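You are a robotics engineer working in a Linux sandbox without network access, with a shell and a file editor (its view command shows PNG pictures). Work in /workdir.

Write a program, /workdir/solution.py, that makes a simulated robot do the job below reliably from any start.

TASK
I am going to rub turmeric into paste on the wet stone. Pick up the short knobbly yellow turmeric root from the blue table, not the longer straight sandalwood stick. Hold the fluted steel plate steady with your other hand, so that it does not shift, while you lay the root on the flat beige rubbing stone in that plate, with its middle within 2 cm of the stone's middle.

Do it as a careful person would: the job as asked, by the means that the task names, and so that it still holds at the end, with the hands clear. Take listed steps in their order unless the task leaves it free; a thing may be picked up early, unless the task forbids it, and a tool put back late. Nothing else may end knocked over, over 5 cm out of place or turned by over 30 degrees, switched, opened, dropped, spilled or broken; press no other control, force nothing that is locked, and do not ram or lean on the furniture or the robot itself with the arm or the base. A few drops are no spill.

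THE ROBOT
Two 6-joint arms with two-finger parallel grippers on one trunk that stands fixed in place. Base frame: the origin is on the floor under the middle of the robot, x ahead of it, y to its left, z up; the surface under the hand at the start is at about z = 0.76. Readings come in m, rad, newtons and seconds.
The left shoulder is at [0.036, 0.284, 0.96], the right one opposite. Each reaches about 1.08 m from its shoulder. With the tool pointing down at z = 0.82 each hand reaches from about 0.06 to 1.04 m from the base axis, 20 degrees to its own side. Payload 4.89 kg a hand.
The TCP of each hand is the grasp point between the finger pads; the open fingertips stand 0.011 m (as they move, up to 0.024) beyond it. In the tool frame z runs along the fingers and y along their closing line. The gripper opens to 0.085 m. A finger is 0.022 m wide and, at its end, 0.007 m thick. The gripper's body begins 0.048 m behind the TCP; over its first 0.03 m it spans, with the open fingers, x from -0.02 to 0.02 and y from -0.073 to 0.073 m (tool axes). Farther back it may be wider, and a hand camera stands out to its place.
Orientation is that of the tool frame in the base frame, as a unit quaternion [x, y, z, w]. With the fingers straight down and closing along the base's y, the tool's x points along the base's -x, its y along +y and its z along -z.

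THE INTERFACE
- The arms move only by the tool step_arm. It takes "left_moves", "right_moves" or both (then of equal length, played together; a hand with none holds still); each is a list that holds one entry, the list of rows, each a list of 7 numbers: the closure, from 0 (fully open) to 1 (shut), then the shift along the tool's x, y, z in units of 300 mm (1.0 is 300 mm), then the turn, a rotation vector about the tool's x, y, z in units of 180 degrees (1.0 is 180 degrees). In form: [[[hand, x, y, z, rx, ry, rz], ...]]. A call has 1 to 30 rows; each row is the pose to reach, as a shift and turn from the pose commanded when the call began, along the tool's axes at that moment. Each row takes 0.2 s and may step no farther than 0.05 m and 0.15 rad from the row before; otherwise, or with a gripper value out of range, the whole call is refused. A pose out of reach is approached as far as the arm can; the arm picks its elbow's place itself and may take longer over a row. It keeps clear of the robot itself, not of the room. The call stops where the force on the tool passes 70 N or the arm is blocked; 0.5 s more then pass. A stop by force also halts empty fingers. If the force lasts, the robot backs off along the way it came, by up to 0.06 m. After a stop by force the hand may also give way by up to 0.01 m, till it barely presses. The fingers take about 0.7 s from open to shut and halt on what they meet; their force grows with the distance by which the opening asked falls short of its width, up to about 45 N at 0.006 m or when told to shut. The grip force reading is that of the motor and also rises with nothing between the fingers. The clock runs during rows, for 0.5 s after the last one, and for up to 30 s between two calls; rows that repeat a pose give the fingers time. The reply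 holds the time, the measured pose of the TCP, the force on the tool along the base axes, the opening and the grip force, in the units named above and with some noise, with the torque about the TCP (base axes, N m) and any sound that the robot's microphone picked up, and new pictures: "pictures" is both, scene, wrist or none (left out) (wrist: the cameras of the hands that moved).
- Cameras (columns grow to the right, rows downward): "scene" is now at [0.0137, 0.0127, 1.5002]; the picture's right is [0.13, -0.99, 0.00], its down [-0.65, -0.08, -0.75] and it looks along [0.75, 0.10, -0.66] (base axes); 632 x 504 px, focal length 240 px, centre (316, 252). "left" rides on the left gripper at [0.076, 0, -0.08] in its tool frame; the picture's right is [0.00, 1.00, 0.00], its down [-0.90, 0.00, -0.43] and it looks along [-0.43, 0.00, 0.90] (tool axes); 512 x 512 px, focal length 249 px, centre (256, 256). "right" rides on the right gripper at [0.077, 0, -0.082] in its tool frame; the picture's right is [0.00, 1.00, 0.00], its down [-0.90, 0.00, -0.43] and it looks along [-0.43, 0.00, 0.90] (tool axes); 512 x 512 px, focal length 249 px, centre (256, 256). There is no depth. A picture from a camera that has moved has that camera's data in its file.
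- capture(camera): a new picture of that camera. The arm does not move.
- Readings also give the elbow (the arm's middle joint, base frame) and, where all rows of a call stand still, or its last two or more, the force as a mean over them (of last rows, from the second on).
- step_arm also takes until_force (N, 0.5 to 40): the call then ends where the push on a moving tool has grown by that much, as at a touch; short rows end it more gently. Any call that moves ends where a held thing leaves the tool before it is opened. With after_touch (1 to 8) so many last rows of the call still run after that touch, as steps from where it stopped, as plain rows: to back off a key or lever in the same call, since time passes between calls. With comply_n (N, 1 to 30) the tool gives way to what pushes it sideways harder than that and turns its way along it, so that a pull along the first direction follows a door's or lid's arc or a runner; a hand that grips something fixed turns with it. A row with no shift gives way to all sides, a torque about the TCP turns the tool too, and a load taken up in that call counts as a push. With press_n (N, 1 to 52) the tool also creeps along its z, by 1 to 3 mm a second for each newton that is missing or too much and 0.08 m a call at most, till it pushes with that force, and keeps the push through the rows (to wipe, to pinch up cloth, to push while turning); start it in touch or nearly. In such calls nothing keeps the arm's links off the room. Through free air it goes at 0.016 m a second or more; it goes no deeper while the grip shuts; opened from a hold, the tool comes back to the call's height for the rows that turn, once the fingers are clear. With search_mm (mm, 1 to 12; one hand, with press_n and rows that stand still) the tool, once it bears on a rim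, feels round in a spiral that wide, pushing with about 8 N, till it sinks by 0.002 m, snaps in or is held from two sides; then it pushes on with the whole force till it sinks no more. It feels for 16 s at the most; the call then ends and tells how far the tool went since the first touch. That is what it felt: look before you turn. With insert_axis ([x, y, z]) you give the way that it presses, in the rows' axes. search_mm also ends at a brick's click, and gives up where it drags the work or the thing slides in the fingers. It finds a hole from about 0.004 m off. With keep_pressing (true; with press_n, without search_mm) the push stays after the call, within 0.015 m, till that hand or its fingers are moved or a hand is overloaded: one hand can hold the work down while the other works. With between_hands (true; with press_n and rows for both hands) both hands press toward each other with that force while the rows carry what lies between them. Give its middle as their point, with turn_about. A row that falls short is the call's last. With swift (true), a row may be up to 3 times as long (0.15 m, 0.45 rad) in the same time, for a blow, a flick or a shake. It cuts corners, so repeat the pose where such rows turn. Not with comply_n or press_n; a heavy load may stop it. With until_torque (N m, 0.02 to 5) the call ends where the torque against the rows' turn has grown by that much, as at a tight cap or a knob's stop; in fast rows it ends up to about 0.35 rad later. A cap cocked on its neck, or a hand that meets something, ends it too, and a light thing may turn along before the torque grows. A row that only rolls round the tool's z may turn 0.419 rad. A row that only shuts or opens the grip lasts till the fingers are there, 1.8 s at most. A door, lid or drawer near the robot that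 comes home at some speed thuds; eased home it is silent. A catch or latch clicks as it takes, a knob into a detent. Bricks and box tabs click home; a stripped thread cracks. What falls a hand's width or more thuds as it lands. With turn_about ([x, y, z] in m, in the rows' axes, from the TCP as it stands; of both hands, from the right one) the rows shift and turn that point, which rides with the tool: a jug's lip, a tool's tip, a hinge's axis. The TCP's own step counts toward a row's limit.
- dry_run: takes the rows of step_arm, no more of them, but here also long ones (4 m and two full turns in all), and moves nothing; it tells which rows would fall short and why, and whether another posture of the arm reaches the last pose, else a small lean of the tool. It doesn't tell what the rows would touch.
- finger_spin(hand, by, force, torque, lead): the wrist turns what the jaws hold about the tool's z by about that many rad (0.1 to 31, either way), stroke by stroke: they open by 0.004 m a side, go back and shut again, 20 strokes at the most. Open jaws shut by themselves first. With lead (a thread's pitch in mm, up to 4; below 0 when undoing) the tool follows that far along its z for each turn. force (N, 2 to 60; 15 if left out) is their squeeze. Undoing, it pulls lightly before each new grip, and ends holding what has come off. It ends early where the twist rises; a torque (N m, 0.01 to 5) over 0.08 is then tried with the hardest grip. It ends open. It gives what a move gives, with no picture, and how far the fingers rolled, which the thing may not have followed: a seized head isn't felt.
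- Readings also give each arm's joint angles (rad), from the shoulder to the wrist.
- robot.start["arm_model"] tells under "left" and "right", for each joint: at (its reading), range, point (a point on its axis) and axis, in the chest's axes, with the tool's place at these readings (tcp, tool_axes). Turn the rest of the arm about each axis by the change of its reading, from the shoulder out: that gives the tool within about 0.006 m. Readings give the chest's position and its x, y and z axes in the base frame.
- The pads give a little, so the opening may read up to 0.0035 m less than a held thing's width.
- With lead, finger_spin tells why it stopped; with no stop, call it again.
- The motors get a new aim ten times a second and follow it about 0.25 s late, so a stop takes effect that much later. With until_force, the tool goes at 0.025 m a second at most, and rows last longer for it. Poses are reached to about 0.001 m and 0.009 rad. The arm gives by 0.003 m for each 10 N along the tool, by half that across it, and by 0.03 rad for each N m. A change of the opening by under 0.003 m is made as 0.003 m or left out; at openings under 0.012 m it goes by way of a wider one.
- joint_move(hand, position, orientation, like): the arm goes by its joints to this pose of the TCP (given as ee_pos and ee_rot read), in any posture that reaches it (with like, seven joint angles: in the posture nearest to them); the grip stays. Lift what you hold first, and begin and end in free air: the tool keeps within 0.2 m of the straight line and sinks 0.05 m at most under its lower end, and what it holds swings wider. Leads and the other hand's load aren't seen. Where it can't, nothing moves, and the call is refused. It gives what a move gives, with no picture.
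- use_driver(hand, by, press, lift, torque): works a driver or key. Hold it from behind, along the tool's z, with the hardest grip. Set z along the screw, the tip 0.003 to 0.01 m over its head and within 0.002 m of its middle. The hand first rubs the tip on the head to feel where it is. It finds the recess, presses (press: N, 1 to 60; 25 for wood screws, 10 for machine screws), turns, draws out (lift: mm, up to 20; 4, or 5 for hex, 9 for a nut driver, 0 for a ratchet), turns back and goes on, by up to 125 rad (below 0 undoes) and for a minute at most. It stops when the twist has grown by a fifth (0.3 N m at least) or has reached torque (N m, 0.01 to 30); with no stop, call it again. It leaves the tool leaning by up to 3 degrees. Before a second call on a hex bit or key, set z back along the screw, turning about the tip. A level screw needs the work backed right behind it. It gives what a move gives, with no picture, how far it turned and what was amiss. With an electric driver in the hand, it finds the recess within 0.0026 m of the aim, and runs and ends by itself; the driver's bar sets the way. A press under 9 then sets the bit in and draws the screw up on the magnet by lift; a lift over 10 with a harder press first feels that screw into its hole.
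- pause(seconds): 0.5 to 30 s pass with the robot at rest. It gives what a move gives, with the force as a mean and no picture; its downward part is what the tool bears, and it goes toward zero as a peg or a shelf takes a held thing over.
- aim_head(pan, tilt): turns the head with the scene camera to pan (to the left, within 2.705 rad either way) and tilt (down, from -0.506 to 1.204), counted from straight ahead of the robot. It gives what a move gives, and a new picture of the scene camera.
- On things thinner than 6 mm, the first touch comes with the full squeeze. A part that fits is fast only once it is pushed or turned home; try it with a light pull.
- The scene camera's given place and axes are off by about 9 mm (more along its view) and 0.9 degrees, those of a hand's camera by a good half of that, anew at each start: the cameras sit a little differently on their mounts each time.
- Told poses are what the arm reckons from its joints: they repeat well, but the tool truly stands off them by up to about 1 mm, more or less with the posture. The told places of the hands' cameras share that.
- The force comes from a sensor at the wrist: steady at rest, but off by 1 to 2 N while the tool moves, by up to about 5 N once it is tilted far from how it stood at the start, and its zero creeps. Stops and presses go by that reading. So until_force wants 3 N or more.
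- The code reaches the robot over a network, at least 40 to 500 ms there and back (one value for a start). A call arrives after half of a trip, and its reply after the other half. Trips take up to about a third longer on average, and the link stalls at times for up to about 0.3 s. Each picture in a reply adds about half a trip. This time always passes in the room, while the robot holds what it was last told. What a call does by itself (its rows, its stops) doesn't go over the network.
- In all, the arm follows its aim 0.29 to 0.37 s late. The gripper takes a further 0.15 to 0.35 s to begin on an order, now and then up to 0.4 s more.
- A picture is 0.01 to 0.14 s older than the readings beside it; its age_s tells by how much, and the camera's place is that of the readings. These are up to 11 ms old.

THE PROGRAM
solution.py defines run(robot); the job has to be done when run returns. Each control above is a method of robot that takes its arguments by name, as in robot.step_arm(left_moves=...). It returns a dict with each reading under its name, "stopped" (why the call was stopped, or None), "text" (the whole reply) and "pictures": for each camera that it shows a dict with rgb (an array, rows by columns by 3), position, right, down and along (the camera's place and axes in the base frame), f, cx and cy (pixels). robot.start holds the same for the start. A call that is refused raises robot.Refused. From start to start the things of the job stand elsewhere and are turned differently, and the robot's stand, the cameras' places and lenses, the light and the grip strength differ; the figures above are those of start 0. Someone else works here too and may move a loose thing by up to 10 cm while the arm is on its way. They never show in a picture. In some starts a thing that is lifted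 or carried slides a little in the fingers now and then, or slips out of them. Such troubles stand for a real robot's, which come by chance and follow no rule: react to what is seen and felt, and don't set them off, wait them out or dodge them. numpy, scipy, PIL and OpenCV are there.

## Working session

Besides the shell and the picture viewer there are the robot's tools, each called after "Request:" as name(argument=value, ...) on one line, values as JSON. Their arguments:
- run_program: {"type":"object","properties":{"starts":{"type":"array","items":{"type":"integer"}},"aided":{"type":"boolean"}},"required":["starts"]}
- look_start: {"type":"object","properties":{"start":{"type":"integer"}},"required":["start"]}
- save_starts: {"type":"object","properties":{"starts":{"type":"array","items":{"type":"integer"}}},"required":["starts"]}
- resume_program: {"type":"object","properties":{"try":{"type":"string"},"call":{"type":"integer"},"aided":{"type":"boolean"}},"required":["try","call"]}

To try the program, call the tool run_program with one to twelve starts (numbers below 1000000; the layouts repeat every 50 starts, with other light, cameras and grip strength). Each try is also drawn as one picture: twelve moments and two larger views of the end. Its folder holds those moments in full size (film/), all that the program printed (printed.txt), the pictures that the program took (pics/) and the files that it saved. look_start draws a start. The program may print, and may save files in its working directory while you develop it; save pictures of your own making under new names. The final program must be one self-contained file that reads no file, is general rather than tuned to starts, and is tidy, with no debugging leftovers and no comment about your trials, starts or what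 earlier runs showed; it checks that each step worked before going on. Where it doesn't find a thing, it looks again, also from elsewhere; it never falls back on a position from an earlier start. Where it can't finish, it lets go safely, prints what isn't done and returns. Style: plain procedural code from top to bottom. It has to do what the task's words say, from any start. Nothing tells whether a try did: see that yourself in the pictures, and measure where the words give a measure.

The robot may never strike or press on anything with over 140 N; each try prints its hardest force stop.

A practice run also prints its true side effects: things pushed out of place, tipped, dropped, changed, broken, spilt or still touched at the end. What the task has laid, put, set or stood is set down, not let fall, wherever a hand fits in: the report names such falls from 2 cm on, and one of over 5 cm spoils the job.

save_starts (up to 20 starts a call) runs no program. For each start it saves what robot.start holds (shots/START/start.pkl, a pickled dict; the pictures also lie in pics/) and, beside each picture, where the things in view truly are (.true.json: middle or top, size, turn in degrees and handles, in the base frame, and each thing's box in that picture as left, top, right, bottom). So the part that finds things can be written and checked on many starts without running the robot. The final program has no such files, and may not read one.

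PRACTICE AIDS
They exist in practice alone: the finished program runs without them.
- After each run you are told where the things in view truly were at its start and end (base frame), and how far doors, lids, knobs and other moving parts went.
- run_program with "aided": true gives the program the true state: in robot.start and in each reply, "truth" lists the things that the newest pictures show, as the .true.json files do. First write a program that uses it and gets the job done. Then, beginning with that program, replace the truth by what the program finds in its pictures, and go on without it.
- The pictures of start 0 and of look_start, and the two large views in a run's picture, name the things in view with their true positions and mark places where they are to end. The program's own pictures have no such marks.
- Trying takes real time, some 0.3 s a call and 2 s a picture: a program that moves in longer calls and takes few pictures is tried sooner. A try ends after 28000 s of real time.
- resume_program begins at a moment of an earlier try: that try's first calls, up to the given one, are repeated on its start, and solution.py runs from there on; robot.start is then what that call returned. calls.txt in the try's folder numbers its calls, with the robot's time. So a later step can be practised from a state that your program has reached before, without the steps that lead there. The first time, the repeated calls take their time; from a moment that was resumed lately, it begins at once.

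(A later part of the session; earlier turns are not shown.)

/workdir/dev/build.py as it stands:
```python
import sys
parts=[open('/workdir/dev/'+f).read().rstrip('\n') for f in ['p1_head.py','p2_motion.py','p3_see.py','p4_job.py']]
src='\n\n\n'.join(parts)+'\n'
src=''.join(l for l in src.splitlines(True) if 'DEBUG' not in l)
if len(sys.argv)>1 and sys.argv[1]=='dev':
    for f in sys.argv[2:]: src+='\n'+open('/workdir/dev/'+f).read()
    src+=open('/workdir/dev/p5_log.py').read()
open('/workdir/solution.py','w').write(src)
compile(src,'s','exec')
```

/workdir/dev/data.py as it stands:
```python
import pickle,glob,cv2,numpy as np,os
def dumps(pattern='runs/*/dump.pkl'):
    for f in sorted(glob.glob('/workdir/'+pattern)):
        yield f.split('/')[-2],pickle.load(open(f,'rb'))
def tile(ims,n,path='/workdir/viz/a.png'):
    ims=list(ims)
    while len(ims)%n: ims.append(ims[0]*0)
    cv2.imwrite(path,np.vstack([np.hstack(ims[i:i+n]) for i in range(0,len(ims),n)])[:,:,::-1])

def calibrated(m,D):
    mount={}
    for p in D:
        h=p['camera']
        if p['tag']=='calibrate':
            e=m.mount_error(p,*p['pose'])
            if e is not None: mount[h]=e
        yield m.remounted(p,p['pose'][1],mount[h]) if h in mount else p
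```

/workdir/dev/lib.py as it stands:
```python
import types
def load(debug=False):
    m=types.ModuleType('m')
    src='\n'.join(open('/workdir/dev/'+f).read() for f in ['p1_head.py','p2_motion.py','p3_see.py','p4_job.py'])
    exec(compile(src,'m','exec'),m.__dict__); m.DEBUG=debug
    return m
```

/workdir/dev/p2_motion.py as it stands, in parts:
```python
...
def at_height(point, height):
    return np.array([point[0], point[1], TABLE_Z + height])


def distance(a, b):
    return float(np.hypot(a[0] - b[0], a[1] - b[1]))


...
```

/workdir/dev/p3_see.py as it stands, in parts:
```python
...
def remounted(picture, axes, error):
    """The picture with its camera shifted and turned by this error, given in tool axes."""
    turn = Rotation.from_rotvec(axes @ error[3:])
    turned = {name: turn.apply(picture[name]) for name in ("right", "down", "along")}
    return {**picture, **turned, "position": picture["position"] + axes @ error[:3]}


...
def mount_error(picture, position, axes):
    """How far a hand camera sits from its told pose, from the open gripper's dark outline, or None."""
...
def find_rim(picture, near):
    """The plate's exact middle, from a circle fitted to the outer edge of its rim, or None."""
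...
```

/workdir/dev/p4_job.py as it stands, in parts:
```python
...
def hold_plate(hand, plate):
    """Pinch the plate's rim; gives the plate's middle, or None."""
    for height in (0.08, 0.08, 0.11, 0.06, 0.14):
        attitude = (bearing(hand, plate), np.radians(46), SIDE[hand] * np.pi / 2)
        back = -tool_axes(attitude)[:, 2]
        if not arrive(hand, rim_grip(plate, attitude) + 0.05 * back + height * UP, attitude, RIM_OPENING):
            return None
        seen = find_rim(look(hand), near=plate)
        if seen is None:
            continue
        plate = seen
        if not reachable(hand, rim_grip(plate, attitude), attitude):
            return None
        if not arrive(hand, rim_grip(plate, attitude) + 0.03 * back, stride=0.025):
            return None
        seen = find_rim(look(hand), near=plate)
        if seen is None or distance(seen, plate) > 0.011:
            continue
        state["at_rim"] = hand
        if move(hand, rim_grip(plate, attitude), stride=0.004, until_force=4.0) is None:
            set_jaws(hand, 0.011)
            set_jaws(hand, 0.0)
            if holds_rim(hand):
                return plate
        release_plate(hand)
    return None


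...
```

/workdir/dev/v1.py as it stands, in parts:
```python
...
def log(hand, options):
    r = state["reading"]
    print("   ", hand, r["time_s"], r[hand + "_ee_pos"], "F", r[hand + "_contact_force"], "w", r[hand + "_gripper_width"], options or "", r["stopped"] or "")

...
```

Request:
run_program(starts=[57,207,257,56,206,54,58,59,61,63], aided=true)

```text
start 57: the program ran to its end; ended at 95 s after 48 calls; force stops 0; side effects: none; picture: runs/019_start57/film.png
truly, at the start (base frame, m): turmeric root middle [0.728, -0.025, 0.767], turned -90.0 degrees; fluted steel plate middle [1.025, -0.051, 0.771], turned -90.0 degrees; rubbing stone top [1.018, -0.059, 0.775], turned -90.0 degrees; right table drawer middle [0.827, -0.365, 0.645], slid to 0.0 (shut 0.0, open 0.3); small steel bowl middle [0.995, -0.305, 0.775], turned -90.0 degrees; face-pack spatula middle [0.995, -0.386, 0.764], turned 7.0 degrees
truly, at the end (base frame, m): turmeric root middle [1.024, -0.058, 0.782], turned -147.0 degrees; fluted steel plate middle [1.025, -0.051, 0.771], turned -90.0 degrees; rubbing stone top [1.017, -0.059, 0.775], turned -90.0 degrees
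truly, parts that move: right table drawer slides from 0 (shut) to 300 (open) mm: 0 at the start, 0 to 0 on the way, 0 at the end; left table drawer slides from 0 (shut) to 300 (open) mm: 0 at the start, 0 to 0 on the way, 0 at the end; dial turns from 0 (shut) to 355 (open) degrees: 0 at the start, 0 to 0 on the way, 0 at the end
The root lies 2 mm from the stone's middle.
Done: the turmeric root lies on the stone.
calls 48 time 94.6

start 207: the program ran to its end; ended at 99 s after 47 calls; force stops 0; side effects: none; picture: runs/019_start207/film.png
truly, at the start (base frame, m): turmeric root middle [0.728, -0.025, 0.767], turned -90.0 degrees; fluted steel plate middle [1.025, -0.051, 0.771], turned -90.0 degrees; rubbing stone top [1.018, -0.059, 0.775], turned -90.0 degrees; almond middle [0.945, 0.164, 0.764], turned -50.0 degrees; almond middle [0.95, 0.311, 0.764], turned 30.0 degrees; almond middle [0.98, 0.228, 0.768], turned 105.0 degrees; wide steel bowl middle [0.995, 0.225, 0.776], turned -90.0 degrees; almond middle [0.995, 0.211, 0.768], turned -70.0 degrees; almond middle [0.998, 0.241, 0.768], turned 80.0 degrees; left table drawer middle [0.827, 0.265, 0.645], slid to 0.0 (shut 0.0, open 0.3); almond middle [1.015, 0.224, 0.768], turned -85.0 degrees
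truly, at the end (base frame, m): fluted steel plate middle [1.025, -0.051, 0.771], turned -90.0 degrees; rubbing stone top [1.017, -0.059, 0.775], turned -90.0 degrees
truly, parts that move: left table drawer slides from 0 (shut) to 300 (open) mm: 0 at the start, 0 to 0 on the way, 0 at the end; right table drawer slides from 0 (shut) to 300 (open) mm: 0 at the start, 0 to 0 on the way, 0 at the end; dial turns from 0 (shut) to 355 (open) degrees: 0 at the start, 0 to 0 on the way, 0 at the end
The root lies 0 mm from the stone's middle.
Done: the turmeric root lies on the stone.
calls 47 time 99.0

start 257: the program ran to its end; ended at 90 s after 51 calls; force stops 0; side effects: none; picture: runs/019_start257/film.png
truly, at the start (base frame, m): turmeric root middle [0.728, -0.025, 0.767], turned -90.0 degrees; fluted steel plate middle [1.025, -0.051, 0.771], turned -90.0 degrees; rubbing stone top [1.018, -0.059, 0.775], turned -90.0 degrees; small steel bowl middle [0.995, -0.305, 0.775], turned -90.0 degrees; right table drawer middle [0.827, -0.365, 0.645], slid to 0.0 (shut 0.0, open 0.3); face-pack spatula middle [0.995, -0.386, 0.764], turned 7.0 degrees
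truly, at the end (base frame, m): fluted steel plate middle [1.023, -0.051, 0.771], turned -90.0 degrees; rubbing stone top [1.016, -0.058, 0.775], turned -90.0 degrees
truly, parts that move: right table drawer slides from 0 (shut) to 300 (open) mm: 0 at the start, 0 to 0 on the way, 0 at the end; left table drawer slides from 0 (shut) to 300 (open) mm: 0 at the start, 0 to 0 on the way, 0 at the end; dial turns from 0 (shut) to 355 (open) degrees: 0 at the start, 0 to 0 on the way, 0 at the end
The root lies 4 mm from the stone's middle.
Done: the turmeric root lies on the stone.
calls 51 time 89.5

start 56: the program ran to its end; ended at 83 s after 49 calls; force stops 0; side effects: none; picture: runs/019_start56/film.png
truly, at the start (base frame, m): turmeric root middle [0.789, 0.268, 0.767], turned -90.0 degrees; fluted steel plate middle [0.975, -0.151, 0.771], turned -90.0 degrees; rubbing stone top [0.968, -0.159, 0.775], turned -90.0 degrees; rubbing stone middle [0.975, -0.158, 0.769], turned -90.0 degrees; small steel bowl middle [0.945, -0.405, 0.775], turned -90.0 degrees; left table drawer middle [0.777, 0.165, 0.645], slid to 0.0 (shut 0.0, open 0.3); almond middle [0.9, 0.211, 0.764], turned 30.0 degrees; right table drawer middle [0.777, -0.465, 0.645], slid to 0.0 (shut 0.0, open 0.3); almond middle [0.895, 0.064, 0.764], turned -50.0 degrees
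truly, at the end (base frame, m): fluted steel plate middle [0.975, -0.152, 0.771], turned -91.0 degrees; rubbing stone top [0.967, -0.159, 0.775], turned -91.0 degrees; right table drawer middle [0.777, -0.465, 0.645], slid to 0.0 (shut 0.0, open 0.3)
truly, parts that move: left table drawer slides from 0 (shut) to 300 (open) mm: 0 at the start, 0 to 0 on the way, 0 at the end; right table drawer slides from 0 (shut) to 300 (open) mm: 0 at the start, 0 to 0 on the way, 0 at the end; dial turns from 0 (shut) to 355 (open) degrees: 0 at the start, 0 to 0 on the way, 0 at the end
The root lies 4 mm from the stone's middle.
Done: the turmeric root lies on the stone.
calls 49 time 83.0

start 206: the program ran to its end; ended at 198 s after 100 calls; force stops 0; side effects: none; picture: runs/019_start206/film.png
truly, at the start (base frame, m): turmeric root middle [0.789, 0.268, 0.767], turned -90.0 degrees; fluted steel plate middle [0.975, -0.151, 0.771], turned -90.0 degrees; rubbing stone top [0.968, -0.159, 0.775], turned -90.0 degrees; almond middle [0.9, 0.211, 0.764], turned 30.0 degrees; almond middle [0.93, 0.128, 0.768], turned 105.0 degrees; left table drawer middle [0.777, 0.165, 0.645], slid to 0.0 (shut 0.0, open 0.3); almond middle [0.895, 0.064, 0.764], turned -50.0 degrees; nutmeg middle [0.97, 0.27, 0.769], turned -70.0 degrees; almond middle [0.948, 0.141, 0.768], turned 80.0 degrees; wide steel bowl middle [0.945, 0.125, 0.776], turned -90.0 degrees; almond middle [0.945, 0.111, 0.768], turned -70.0 degrees; hand mirror middle [0.94, 0.45, 0.766], turned -82.0 degrees; small steel bowl middle [0.945, -0.405, 0.775], turned -90.0 degrees; almond middle [0.965, 0.124, 0.768], turned -85.0 degrees; right table drawer middle [0.777, -0.465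, 0.645], slid to 0.0 (shut 0.0, open 0.3)
truly, at the end (base frame, m): fluted steel plate middle [0.975, -0.151, 0.771], turned -90.0 degrees; rubbing stone top [0.967, -0.159, 0.775], turned -90.0 degrees; right table drawer middle [0.777, -0.465, 0.645], slid to 0.0 (shut 0.0, open 0.3)
truly, parts that move: left table drawer slides from 0 (shut) to 300 (open) mm: 0 at the start, 0 to 0 on the way, 0 at the end; right table drawer slides from 0 (shut) to 300 (open) mm: 0 at the start, 0 to 0 on the way, 0 at the end; dial turns from 0 (shut) to 355 (open) degrees: 0 at the start, 0 to 0 on the way, 0 at the end
put left True
The root lies 1 mm from the stone's middle.
Done: the turmeric root lies on the stone.
calls 100 time 198.1

start 54: the program ran to its end; ended at 83 s after 45 calls; force stops 0; side effects: none; picture: runs/019_start54/film.png
truly, at the start (base frame, m): turmeric root middle [0.662, -0.153, 0.767], turned -90.0 degrees; fluted steel plate middle [1.025, -0.151, 0.771], turned -90.0 degrees; rubbing stone top [1.018, -0.159, 0.775], turned -90.0 degrees; almond middle [0.945, 0.064, 0.764], turned -50.0 degrees; almond middle [0.95, 0.211, 0.764], turned 30.0 degrees; left table drawer middle [0.827, 0.165, 0.645], slid to 0.0 (shut 0.0, open 0.3); almond middle [0.98, 0.128, 0.768], turned 105.0 degrees; wide steel bowl middle [0.995, 0.125, 0.776], turned -90.0 degrees; almond middle [0.995, 0.111, 0.768], turned -70.0 degrees; almond middle [0.998, 0.141, 0.768], turned 80.0 degrees; almond middle [1.015, 0.124, 0.768], turned -85.0 degrees; nutmeg middle [1.02, 0.27, 0.769], turned -70.0 degrees
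truly, at the end (base frame, m): fluted steel plate middle [1.025, -0.152, 0.771], turned -91.0 degrees; rubbing stone top [1.017, -0.159, 0.775], turned -91.0 degrees; right table drawer middle [0.827, -0.465, 0.645], slid to 0.0 (shut 0.0, open 0.3)
truly, parts that move: left table drawer slides from 0 (shut) to 300 (open) mm: 0 at the start, 0 to 0 on the way, 0 at the end; right table drawer slides from 0 (shut) to 300 (open) mm: 0 at the start, 0 to 0 on the way, 0 at the end; dial turns from 0 (shut) to 355 (open) degrees: 0 at the start, 0 to 0 on the way, 0 at the end
The root lies 1 mm from the stone's middle.
Done: the turmeric root lies on the stone.
calls 45 time 82.6

start 58: the program ran to its end; ended at 94 s after 48 calls; force stops 0; side effects: none; picture: runs/019_start58/film.png
truly, at the start (base frame, m): turmeric root middle [0.672, 0.263, 0.767], turned -90.0 degrees; fluted steel plate middle [0.925, -0.101, 0.771], turned -90.0 degrees; rubbing stone top [0.918, -0.109, 0.775], turned -90.0 degrees; small steel bowl middle [0.895, -0.355, 0.775], turned -90.0 degrees; rubbing stone middle [0.925, -0.108, 0.769], turned -90.0 degrees; almond middle [0.85, 0.261, 0.764], turned 30.0 degrees; face-pack spatula middle [0.895, -0.436, 0.764], turned 7.0 degrees; right table drawer middle [0.727, -0.415, 0.645], slid to 0.0 (shut 0.0, open 0.3); almond middle [0.845, 0.114, 0.764], turned -50.0 degrees; almond middle [0.88, 0.178, 0.768], turned 105.0 degrees; left table drawer middle [0.727, 0.215, 0.645], slid to 0.0 (shut 0.0, open 0.3); wide steel bowl middle [0.895, 0.175, 0.776], turned -90.0 degrees; almond middle [0.898, 0.191, 0.768], turned 80.0 degrees; almond middle [0.895, 0.161, 0.768], turned -70.0 degrees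; teaspoon middle [0.905, -0.485, 0.767], turned -4.0 degrees; nutmeg middle [0.92, 0.32, 0.769], turned -70.0 degrees
truly, at the end (base frame, m): turmeric root middle [0.924, -0.104, 0.782], turned -43.0 degrees; fluted steel plate middle [0.925, -0.102, 0.771], turned -90.0 degrees; rubbing stone top [0.917, -0.109, 0.775], turned -90.0 degrees; right table drawer middle [0.727, -0.415, 0.645], slid to 0.0 (shut 0.0, open 0.3); hand mirror middle [0.89, 0.5, 0.766], turned -82.0 degrees; face-pack spatula middle [0.895, -0.436, 0.764], turned 7.0 degrees; lid middle [0.95, -0.57, 0.8], turned -90.0 degrees; teaspoon middle [0.905, -0.485, 0.767], turned -4.0 degrees; small steel bowl middle [0.895, -0.355, 0.775], turned -90.0 degrees; little glass jar middle [0.95, -0.57, 0.781], turned -90.0 degrees
truly, parts that move: right table drawer slides from 0 (shut) to 300 (open) mm: 0 at the start, 0 to 0 on the way, 0 at the end; left table drawer slides from 0 (shut) to 300 (open) mm: 0 at the start, 0 to 0 on the way, 0 at the end; dial turns from 0 (shut) to 355 (open) degrees: 0 at the start, 0 to 0 on the way, 0 at the end
The root lies 1 mm from the stone's middle.
Done: the turmeric root lies on the stone.
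calls 48 time 94.3

start 59: the program ran to its end; ended at 102 s after 54 calls; force stops 0; side effects: none; picture: runs/019_start59/film.png
truly, at the start (base frame, m): turmeric root middle [0.745, -0.006, 0.767], turned -90.0 degrees; fluted steel plate middle [0.975, -0.101, 0.771], turned -90.0 degrees; rubbing stone top [0.968, -0.109, 0.775], turned -90.0 degrees; almond middle [0.895, 0.114, 0.764], turned -50.0 degrees; left table drawer middle [0.777, 0.215, 0.645], slid to 0.0 (shut 0.0, open 0.3); almond middle [0.9, 0.261, 0.764], turned 30.0 degrees; almond middle [0.93, 0.178, 0.768], turned 105.0 degrees; wide steel bowl middle [0.945, 0.175, 0.776], turned -90.0 degrees; almond middle [0.945, 0.161, 0.768], turned -70.0 degrees; almond middle [0.948, 0.191, 0.768], turned 80.0 degrees
truly, at the end (base frame, m): turmeric root middle [0.972, -0.107, 0.782], turned -149.0 degrees; fluted steel plate middle [0.974, -0.102, 0.771], turned -91.0 degrees; rubbing stone top [0.967, -0.109, 0.775], turned -90.0 degrees; right table drawer middle [0.777, -0.415, 0.645], slid to 0.0 (shut 0.0, open 0.3)
truly, parts that move: left table drawer slides from 0 (shut) to 300 (open) mm: 0 at the start, 0 to 0 on the way, 0 at the end; right table drawer slides from 0 (shut) to 300 (open) mm: 0 at the start, 0 to 0 on the way, 0 at the end; kitchen scale tare button slides from 0 (shut) to 2 (open) mm: -0 at the start, -0 to -0 on the way, -0 at the end; dial turns from 0 (shut) to 355 (open) degrees: 0 at the start, 0 to 0 on the way, 0 at the end
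The root lies 1 mm from the stone's middle.
Done: the turmeric root lies on the stone.
calls 54 time 101.5

start 61: the program ran to its end; ended at 164 s after 84 calls; force stops 0; side effects: none; picture: runs/019_start61/film.png
truly, at the start (base frame, m): turmeric root middle [0.739, 0.318, 0.767], turned -90.0 degrees; fluted steel plate middle [0.975, -0.101, 0.771], turned -90.0 degrees; rubbing stone top [0.968, -0.109, 0.775], turned -90.0 degrees; almond middle [0.9, 0.261, 0.764], turned 30.0 degrees; almond middle [0.93, 0.178, 0.768], turned 105.0 degrees; nutmeg middle [0.97, 0.32, 0.769], turned -70.0 degrees; almond middle [0.948, 0.191, 0.768], turned 80.0 degrees; wide steel bowl middle [0.945, 0.175, 0.776], turned -90.0 degrees; hand mirror middle [0.94, 0.5, 0.766], turned -82.0 degrees; almond middle [0.945, 0.161, 0.768], turned -70.0 degrees; left table drawer middle [0.777, 0.215, 0.645], slid to 0.0 (shut 0.0, open 0.3); almond middle [0.965, 0.174, 0.768], turned -85.0 degrees
truly, at the end (base frame, m): turmeric root middle [0.972, -0.107, 0.782], turned -150.0 degrees; fluted steel plate middle [0.973, -0.102, 0.771], turned -91.0 degrees; rubbing stone top [0.965, -0.109, 0.775], turned -91.0 degrees; right table drawer middle [0.777, -0.415, 0.645], slid to 0.0 (shut 0.0, open 0.3)
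truly, parts that move: left table drawer slides from 0 (shut) to 300 (open) mm: 0 at the start, 0 to 0 on the way, 0 at the end; right table drawer slides from 0 (shut) to 300 (open) mm: 0 at the start, 0 to 0 on the way, 0 at the end; dial turns from 0 (shut) to 355 (open) degrees: 0 at the start, 0 to 0 on the way, 0 at the end
The root lies 2 mm from the stone's middle.
Done: the turmeric root lies on the stone.
calls 84 time 163.7

start 63: the program ran to its end; ended at 79 s after 45 calls; force stops 0; side effects: none; picture: runs/019_start63/film.png
truly, at the start (base frame, m): turmeric root middle [0.637, 0.102, 0.767], turned -90.0 degrees; fluted steel plate middle [0.925, -0.151, 0.771], turned -90.0 degrees; rubbing stone top [0.918, -0.159, 0.775], turned -90.0 degrees; almond middle [0.85, 0.211, 0.764], turned 30.0 degrees; almond middle [0.88, 0.128, 0.768], turned 105.0 degrees; almond middle [0.845, 0.064, 0.764], turned -50.0 degrees; wide steel bowl middle [0.895, 0.125, 0.776], turned -90.0 degrees; almond middle [0.898, 0.141, 0.768], turned 80.0 degrees; almond middle [0.895, 0.111, 0.768], turned -70.0 degrees; nutmeg middle [0.92, 0.27, 0.769], turned -70.0 degrees; left table drawer middle [0.727, 0.165, 0.645], slid to 0.0 (shut 0.0, open 0.3); small steel bowl middle [0.895, -0.405, 0.775], turned -90.0 degrees; almond middle [0.915, 0.124, 0.768], turned -85.0 degrees; face-pack spatula middle [0.895, -0.486, 0.764], turned 7.0 degrees; hand mirror middle [0.89, 0.45, 0.766], turned -82.0 degrees; right table drawer middle [0.727, -0.465, 0.645], slid to 0.0 (shut 0.0, open 0.3)
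truly, at the end (base frame, m): fluted steel plate middle [0.925, -0.151, 0.771], turned -90.0 degrees; rubbing stone top [0.917, -0.159, 0.775], turned -90.0 degrees; right table drawer middle [0.727, -0.465, 0.645], slid to 0.0 (shut 0.0, open 0.3); face-pack spatula middle [0.895, -0.486, 0.764], turned 7.0 degrees; small steel bowl middle [0.895, -0.405, 0.775], turned -90.0 degrees; hand mirror middle [0.89, 0.45, 0.766], turned -82.0 degrees; teaspoon middle [0.905, -0.535, 0.767], turned -4.0 degrees; lid middle [0.95, -0.62, 0.8], turned -90.0 degrees
truly, parts that move: left table drawer slides from 0 (shut) to 300 (open) mm: 0 at the start, 0 to 0 on the way, 0 at the end; right table drawer slides from 0 (shut) to 300 (open) mm: 0 at the start, 0 to 0 on the way, 0 at the end; dial turns from 0 (shut) to 355 (open) degrees: 0 at the start, 0 to 0 on the way, 0 at the end
The root lies 1 mm from the stone's middle.
Done: the turmeric root lies on the stone.
calls 45 time 79.3
```

```bash
cd /workdir && for s in 57 207 257 56 206 54 58 59 61 63; do echo -n "$s "; grep -E "look .* laid" runs/019_start$s/log.txt | tail -1 | cut -c20-; python - <<E
import re,numpy as np
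m=0
for l in open('runs/019_start$s/log.txt'):
    g=re.search(r' F (\[[^\]]*\])',l)
    if g:
        f=np.linalg.norm(eval(g.group(1)))
        if f>m: m,b=f,l[:70]
print('    max force %.1f'%m,b)
E
done; python dev/ev2.py 'runs/019*/dump.pkl'; echo; cut -c1-190 runs/019_start57/log.txt | sed -n 8,40p; echo; cut -c1-190 runs/019_start257/log.txt | sed -n 8,30p
```

```text
57 d ('turmer', [1.024, -0.058, 0.782], -147.0, 0) ('fluted', [1.025, -0.051, 0.771], -90.0, 0)
    max force 4.4 32 61.9 left set_jaws<hold_plate<w [0.9367, -0.0084, 0.7923] F [3.5, -
207 d ('turmer', [1.022, -0.057, 0.782], -147.0, 0) ('fluted', [1.025, -0.051, 0.771], -90.0, 0)
    max force 4.4 31 63.8 left set_jaws<hold_plate<w [0.9346, -0.0073, 0.7927] F [1.1, -
257 d ('turmer', [1.022, -0.059, 0.782], -146.0, 0) ('fluted', [1.023, -0.051, 0.771], -90.0, 0)
    max force 2.6 35 63.0 left set_jaws<hold_plate<w [0.9338, -0.0069, 0.7927] F [2.0, -
56 d ('turmer', [0.975, -0.159, 0.782], -151.0, 0) ('fluted', [0.975, -0.152, 0.771], -91.0, 0)
    max force 2.9 33 56.1 left set_jaws<hold_plate<w [0.8905, -0.1004, 0.7921] F [-0.9, 
206 d ('turmer', [0.972, -0.157, 0.782], -152.0, 0) ('fluted', [0.975, -0.151, 0.771], -90.0, 0)
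    max force 4.9 84 166.6 left set_jaws<hold_plate<w [0.8898, -0.0994, 0.7931] F [1.4, 
54 d ('turmer', [1.023, -0.157, 0.782], -154.0, 0) ('fluted', [1.025, -0.152, 0.771], -91.0, 0)
    max force 5.3 29 52.9 left set_jaws<hold_plate<w [0.9376, -0.1026, 0.7923] F [1.2, -
58  ('turmer', [0.924, -0.104, 0.782], -43.0, 0) ('fluted', [0.925, -0.102, 0.771], -90.0, 0)
    max force 3.3 32 64.8 right set_jaws<hold_plate<w [0.8313, -0.1344, 0.7916] F [2.2, 
59 d ('turmer', [0.972, -0.107, 0.782], -150.0, 0) ('fluted', [0.974, -0.102, 0.771], -91.0, 0)
    max force 4.3 38 72.8 left set_jaws<hold_plate<w [0.8867, -0.0529, 0.7929] F [3.0, 1
61 d ('turmer', [0.972, -0.107, 0.782], -150.0, 66) ('fluted', [0.973, -0.102, 0.771], -91.0, 0)
    max force 4.1 68 133.2 left set_jaws<hold_plate<w [0.8848, -0.0525, 0.7936] F [-1.8,
63 d ('turmer', [0.922, -0.156, 0.782], -151.0, 0) ('fluted', [0.925, -0.151, 0.771], -90.0, 0)
    max force 2.6 28 49.1 left set_jaws<hold_plate<w [0.8404, -0.0953, 0.7914] F [-2.1, 
survey plate 24 / 24 mean [2.5 3.5] sd [13.  10.4] max [20. 21.] 019_start57 MISS []
survey root 24 / 24 mean [6.2 3.3] sd [11.9  8.5] max [24.9 21.3] 019_start58 MISS []
root0.09 root 20 / 21 mean [-0.6 -0.3] sd [0.9 0.9] max [1.7 2.5] 019_start257 MISS ['019_start59']
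root0.09 angle 20 / 20 mean [-0.2] sd [0.4] max [1.5] 019_start61 MISS []
root0.03 root 13 / 13 mean [-0.3 -0.2] sd [0.7 0.7] max [1.2 2. ] 019_start257 MISS []
root0.03 angle 13 / 13 mean [-0.2] sd [0.3] max [1.1] 019_start61 MISS []
held 12 / 12 mean [-0.1 -0.1] sd [1.  0.9] max [1.8 2.1] 019_start58 MISS []
plate_top 13 / 13 mean [0.6 0.6] sd [1.2 0.9] max [3.2 1.8] 019_start56 MISS []
bring_nearer plate 2 / 2 mean [-2.5  1. ] sd [ 2.5 10. ] max [ 5. 11.] 019_start206 MISS []
bring_nearer root 2 / 2 mean [-0.4  0. ] sd [1.6 3. ] max [1.9 3. ] 019_start206 MISS []
plate_far 11 / 11 mean [-1.6 -0.2] sd [1.1 0.9] max [3.4 1.7] 019_start61 MISS []
plate_near 11 / 11 mean [-3.2  2.4] sd [1.8 2.7] max [5.3 8.3] 019_start63 MISS []
stone stone 11 / 11 mean [5.6 2.2] sd [1.3 0.9] max [7.9 3.6] 019_start56 MISS []
laid root 10 / 10 mean [ 0.2 -0.2] sd [1.2 1.1] max [1.9 2. ] 019_start257 MISS []
laid angle 10 / 10 mean [-0.4] sd [0.3] max [1.2] 019_start63 MISS []
laid stone 10 / 10 mean [5.9 2.2] sd [1.2 1. ] max [7.8 3.9] 019_start56 MISS []

6 9.7 right park<overviews<overviews [0.5499, -0.5504, 0.9809] F [0.1, 0.0, -0.1] w 0.0853 0.1 
7   look scene survey ('turmer', [0.728, -0.025, 0.767], -90.0, 0) ('fluted', [1.025, -0.051, 0.771], -90.0, 0)
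       find_roots -> [(([ 0.7206, -0.007 ,  0.7665]), 1.5584165090924822)]
       survey -> (([ 0.955, -0.03 ,  0.781]), (([ 0.6606, -0.007 ,  0.7665]), 1.5584165090924822))
8 15.4 right measure_plate<attempt [0.6954, -0.3299, 0.9397] F [0.9, 0.6, 0.1] w 0.0853 0.0 
9 19.4 right measure_plate<attempt [0.8399, -0.1104, 0.9004] F [1.8, 1.2, 0.9] w 0.0853 0.0 
10   look right plate_top ('turmer', [0.728, -0.025, 0.767], -90.0, 0) ('fluted', [1.025, -0.051, 0.771], -90.0, 0)
       find_rim -> [ 1.0256 -0.0508  0.781 ]
11 22.5 right hover_over_root<w<attempt [0.6602, -0.0143, 0.8781] F [0.8, 0.5, 1.7] w 0.0853 0.0 
12   look right root0.09 ('turmer', [0.728, -0.025, 0.767], -90.0, 0) ('fluted', [1.025, -0.051, 0.771], -90.0, 0)
       find_roots -> [(([ 0.727 , -0.026 ,  0.7665]), 1.5684330687609669)]
13 24.4 right hover_over_root<w<attempt [0.7274, -0.0327, 0.8781] F [-0.1, 0.9, 1.5] w 0.0853 0.0 
14   look right root0.09 ('turmer', [0.728, -0.025, 0.767], -90.0, 0) ('fluted', [1.025, -0.051, 0.771], -90.0, 0)
       find_roots -> [(([ 0.7273, -0.0255,  0.7665]), 1.5675452683022901)]
15 26.9 right hover_over_root<w<attempt [0.7277, -0.0326, 0.8178] F [0.3, 0.5, 1.7] w 0.0403 0.1 
16   look right root0.03 ('turmer', [0.728, -0.025, 0.767], -90.0, 0) ('fluted', [1.025, -0.051, 0.771], -90.0, 0)
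       find_roots -> [(([ 0.7274, -0.0255,  0.7665]), 1.5685724545722899)]
       hover_over_root -> ((([ 0.7274, -0.0255,  0.7665]), 1.5685724545722899), ((1.5675452683022897, 0.6108652381980153, 3.141592653589793), (0.5651916179126286, 0.6108652381980153, 3.14159
17 29.4 right pick_up<w<attempt [0.7271, -0.0326, 0.7927] F [0.2, 0.6, 1.7] w 0.0403 0.1 
18 31.9 right feel_down<pick_up<w [0.7268, -0.0329, 0.7847] F [0.2, 0.3, 2.7] w 0.0403 0.2 stopped in row 8 (right hand): the force on the tool changed by as much as was asked; the commanded
19 33.0 right rise<pick_up<w [0.7267, -0.0327, 0.788] F [0.2, 0.8, 1.3] w 0.0403 0.1 
20 35.4 right set_jaws<grip_root<pick_up [0.7267, -0.0327, 0.7879] F [0.2, 1.1, 1.5] w 0.0172 0.2 
21 37.1 right set_jaws<grip_root<pick_up [0.7267, -0.0327, 0.7879] F [0.1, 1.3, 1.3] w 0.0143 0.0 
22 39.3 right set_jaws<grip_root<pick_up [0.7267, -0.0327, 0.7879] F [0.2, 1.0, 1.3] w 0.014 4.4 
23 41.3 right set_jaws<grip_root<pick_up [0.7267, -0.0327, 0.7879] F [0.3, 0.8, 1.3] w 0.0135 11.1 
24 42.9 right rise<pick_up<w [0.727, -0.0328, 0.8256] F [0.3, 0.6, 0.9] w 0.0135 11.0 
       pick_up -> True
25 45.8 right carry<carry<lay_on_stone [0.8573, -0.2449, 0.8259] F [1.7, 2.2, 1.2] w 0.0135 10.4 
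26 51.0 left hold_plate<w<lay_on_stone [0.9052, 0.0097, 0.9074] F [2.9, -2.4, 0.5] w 0.0203 0.1 
27   look left plate_far ('turmer', [0.864, -0.24, 0.805], -148.0, 0) ('fluted', [1.025, -0.051, 0.771], -90.0, 0)
       find_rim -> [ 1.0259 -0.0522  0.781 ]
28 54.1 left hold_plate<w<lay_on_stone [0.9167, -0.0003, 0.8121] F [3.3, -2.4, 1.0] w 0.0203 0.1 
29   look left plate_near ('turmer', [0.864, -0.24, 0.805], -148.0, 0) ('fluted', [1.025, -0.051, 0.771], -90.0, 0)

6 7.8 right park<overviews<overviews [0.5504, -0.5501, 0.9793] F [0.1, 0.1, 0.0] w 0.0851 0.1 
7   look scene survey ('turmer', [0.728, -0.025, 0.767], -90.0, 0) ('fluted', [1.025, -0.051, 0.771], -90.0, 0)
       find_roots -> [(([ 0.72  , -0.026 ,  0.7665]), 1.577764341345859)]
       survey -> (([1.01 , 0.02 , 0.781]), (([0.72  , 0.044 , 0.7665]), 1.577764341345859))
8 12.7 left measure_plate<attempt [0.7219, 0.3244, 0.9394] F [-0.2, 0.1, -0.5] w 0.0851 0.0 
9 16.4 left measure_plate<attempt [0.8956, 0.0988, 0.9016] F [-0.2, 0.3, -0.6] w 0.0851 0.1 
10   look left plate_top ('turmer', [0.728, -0.025, 0.767], -90.0, 0) ('fluted', [1.025, -0.051, 0.771], -90.0, 0)
       find_rim -> [ 1.025  -0.0515  0.781 ]
11 20.8 left park<attempt [0.5505, 0.5528, 0.9784] F [-0.1, 0.1, -0.5] w 0.0851 0.0 
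12 25.2 right hover_over_root<w<attempt [0.636, -0.2484, 0.927] F [-0.1, -0.9, 0.1] w 0.0851 0.0 
13 29.5 right hover_over_root<w<attempt [0.72, 0.0373, 0.8784] F [-0.1, -0.6, 1.5] w 0.0851 0.0 
14   look right root0.09 ('turmer', [0.728, -0.025, 0.767], -90.0, 0) ('fluted', [1.025, -0.051, 0.771], -90.0, 0)
       find_roots -> [(([ 0.7269, -0.0275,  0.7665]), 1.5673861559898807)]
15 30.7 right hover_over_root<w<attempt [0.7264, -0.0341, 0.8781] F [-0.3, -0.1, 1.7] w 0.0851 0.1 
16   look right root0.09 ('turmer', [0.728, -0.025, 0.767], -90.0, 0) ('fluted', [1.025, -0.051, 0.771], -90.0, 0)
       find_roots -> [(([ 0.7272, -0.0275,  0.7665]), 1.5705658264351907)]
17 32.5 right hover_over_root<w<attempt [0.7271, -0.0354, 0.8186] F [-0.2, -0.2, 1.8] w 0.0405 0.1 
18   look right root0.03 ('turmer', [0.728, -0.025, 0.767], -90.0, 0) ('fluted', [1.025, -0.051, 0.771], -90.0, 0)
       find_roots -> [(([ 0.7273, -0.027 ,  0.7665]), 1.5635571394637116)]
       hover_over_root -> ((([ 0.7273, -0.027 ,  0.7665]), 1.5635571394637116), ((1.5705658264351907, 0.6108652381980153, 3.141592653589793), (0.5647327073421898, 0.6108652381980153, 3.14159
19 34.4 right pick_up<w<attempt [0.7281, -0.034, 0.7928] F [-0.2, -0.3, 1.9] w 0.04 0.0 
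20 36.5 right feel_down<pick_up<w [0.7277, -0.0342, 0.7847] F [0.1, 0.0, 2.4] w 0.0405 0.1 stopped in row 7 (right hand): the force on the tool changed by as much as was asked; the commanded
21 37.4 right rise<pick_up<w [0.7277, -0.0343, 0.7878] F [0.2, -0.1, 1.5] w 0.0405 0.1 
```

```bash
cd /workdir && python dev/build.py && cat > dev/ev10.py <<'E'
import sys;sys.path.insert(0,'dev')
from data import *
import lib
m=lib.load()
import scipy.optimize as so
last={}
_ls=m.least_squares
def ls(*a,**k):
    r=_ls(*a,**k); last['fun']=r.fun; return r
m.least_squares=ls
rows=[]
for n,D in dumps('runs/01[2-9]*/dump.pkl'):
    mount={};far=None
    for p in D:
        p=dict(p); h=p['camera']; tag=p['tag']
        if tag=='calibrate':
            e=m.mount_error(p,*p['pose'])
            if e is not None: mount[h]=e
            continue
        if not tag.startswith('plate'): continue
        p=m.remounted(p,p['pose'][1],mount[h])
        P=m.at_height(p['truth']['fluted steel plate']['centre'],m.RIM_HEIGHT)
        q=m.find_rim(p,P); inl=np.count_nonzero(np.abs(last['fun'])<0.0025)
        if tag=='plate_far': far=q
        rows.append((tag,n,inl,-1 if q is None else 1000*m.distance(q,far if tag=='plate_near' else P)))
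for t in ('plate_top','plate_far','plate_near'):
    R=[r for r in rows if r[0]==t]
    print(t,len(R),'inliers',sorted(r[2] for r in R)[:8],'dist',[round(x,1) for x in sorted(r[3] for r in R)[-8:]],'miss',[r[1] for r in R if r[3]<0])
E
python dev/ev10.py
```

```text
plate_top 13 inliers [np.int64(72), np.int64(75), np.int64(79), np.int64(81), np.int64(81), np.int64(81), np.int64(84), np.int64(85)] dist [1.3, 1.5, 1.6, 1.8, 1.8, 1.8, 1.9, 3.6] miss []
plate_far 58 inliers [np.int64(67), np.int64(69), np.int64(71), np.int64(72), np.int64(73), np.int64(74), np.int64(77), np.int64(77)] dist [3.5, 3.6, 3.7, 3.8, 4.2, 4.5, 4.8, 4.8] miss []
plate_near 58 inliers [np.int64(58), np.int64(59), np.int64(60), np.int64(62), np.int64(65), np.int64(66), np.int64(67), np.int64(67)] dist [4.8, 4.8, 4.9, 5.0, 5.9, 7.0, 7.2, 7.8] miss []
```

```bash
cd /workdir && sed -i 's/distance(seen, plate) > 0.011/distance(seen, plate) > 0.014/' dev/p4_job.py && python dev/build.py && grep -n "0.014:" solution.py; grep -nE "DEBUG|truth|open\(|pickle|start [0-9]" solution.py; python - <<'E'
import ast,re
src=open('/workdir/solution.py').read(); t=ast.parse(src)
names=[n.name for n in t.body if isinstance(n,(ast.FunctionDef,ast.ClassDef))]
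for n in t.body:
    if isinstance(n,ast.Assign):
        names+=[x.id for x in ast.walk(n.targets[0]) if isinstance(x,ast.Name)]
print('unused:',[n for n in names if len(re.findall(r'\b'+n+r'\b',src))<2], 'longest line',max(map(len,src.splitlines())))
E
md5sum solution.py
```

```text
627:        if seen is None or distance(seen, plate) > 0.014:
unused: ['run'] longest line 116
fc8b4c0566d205338ad10aa8fc4b092a  solution.py
```

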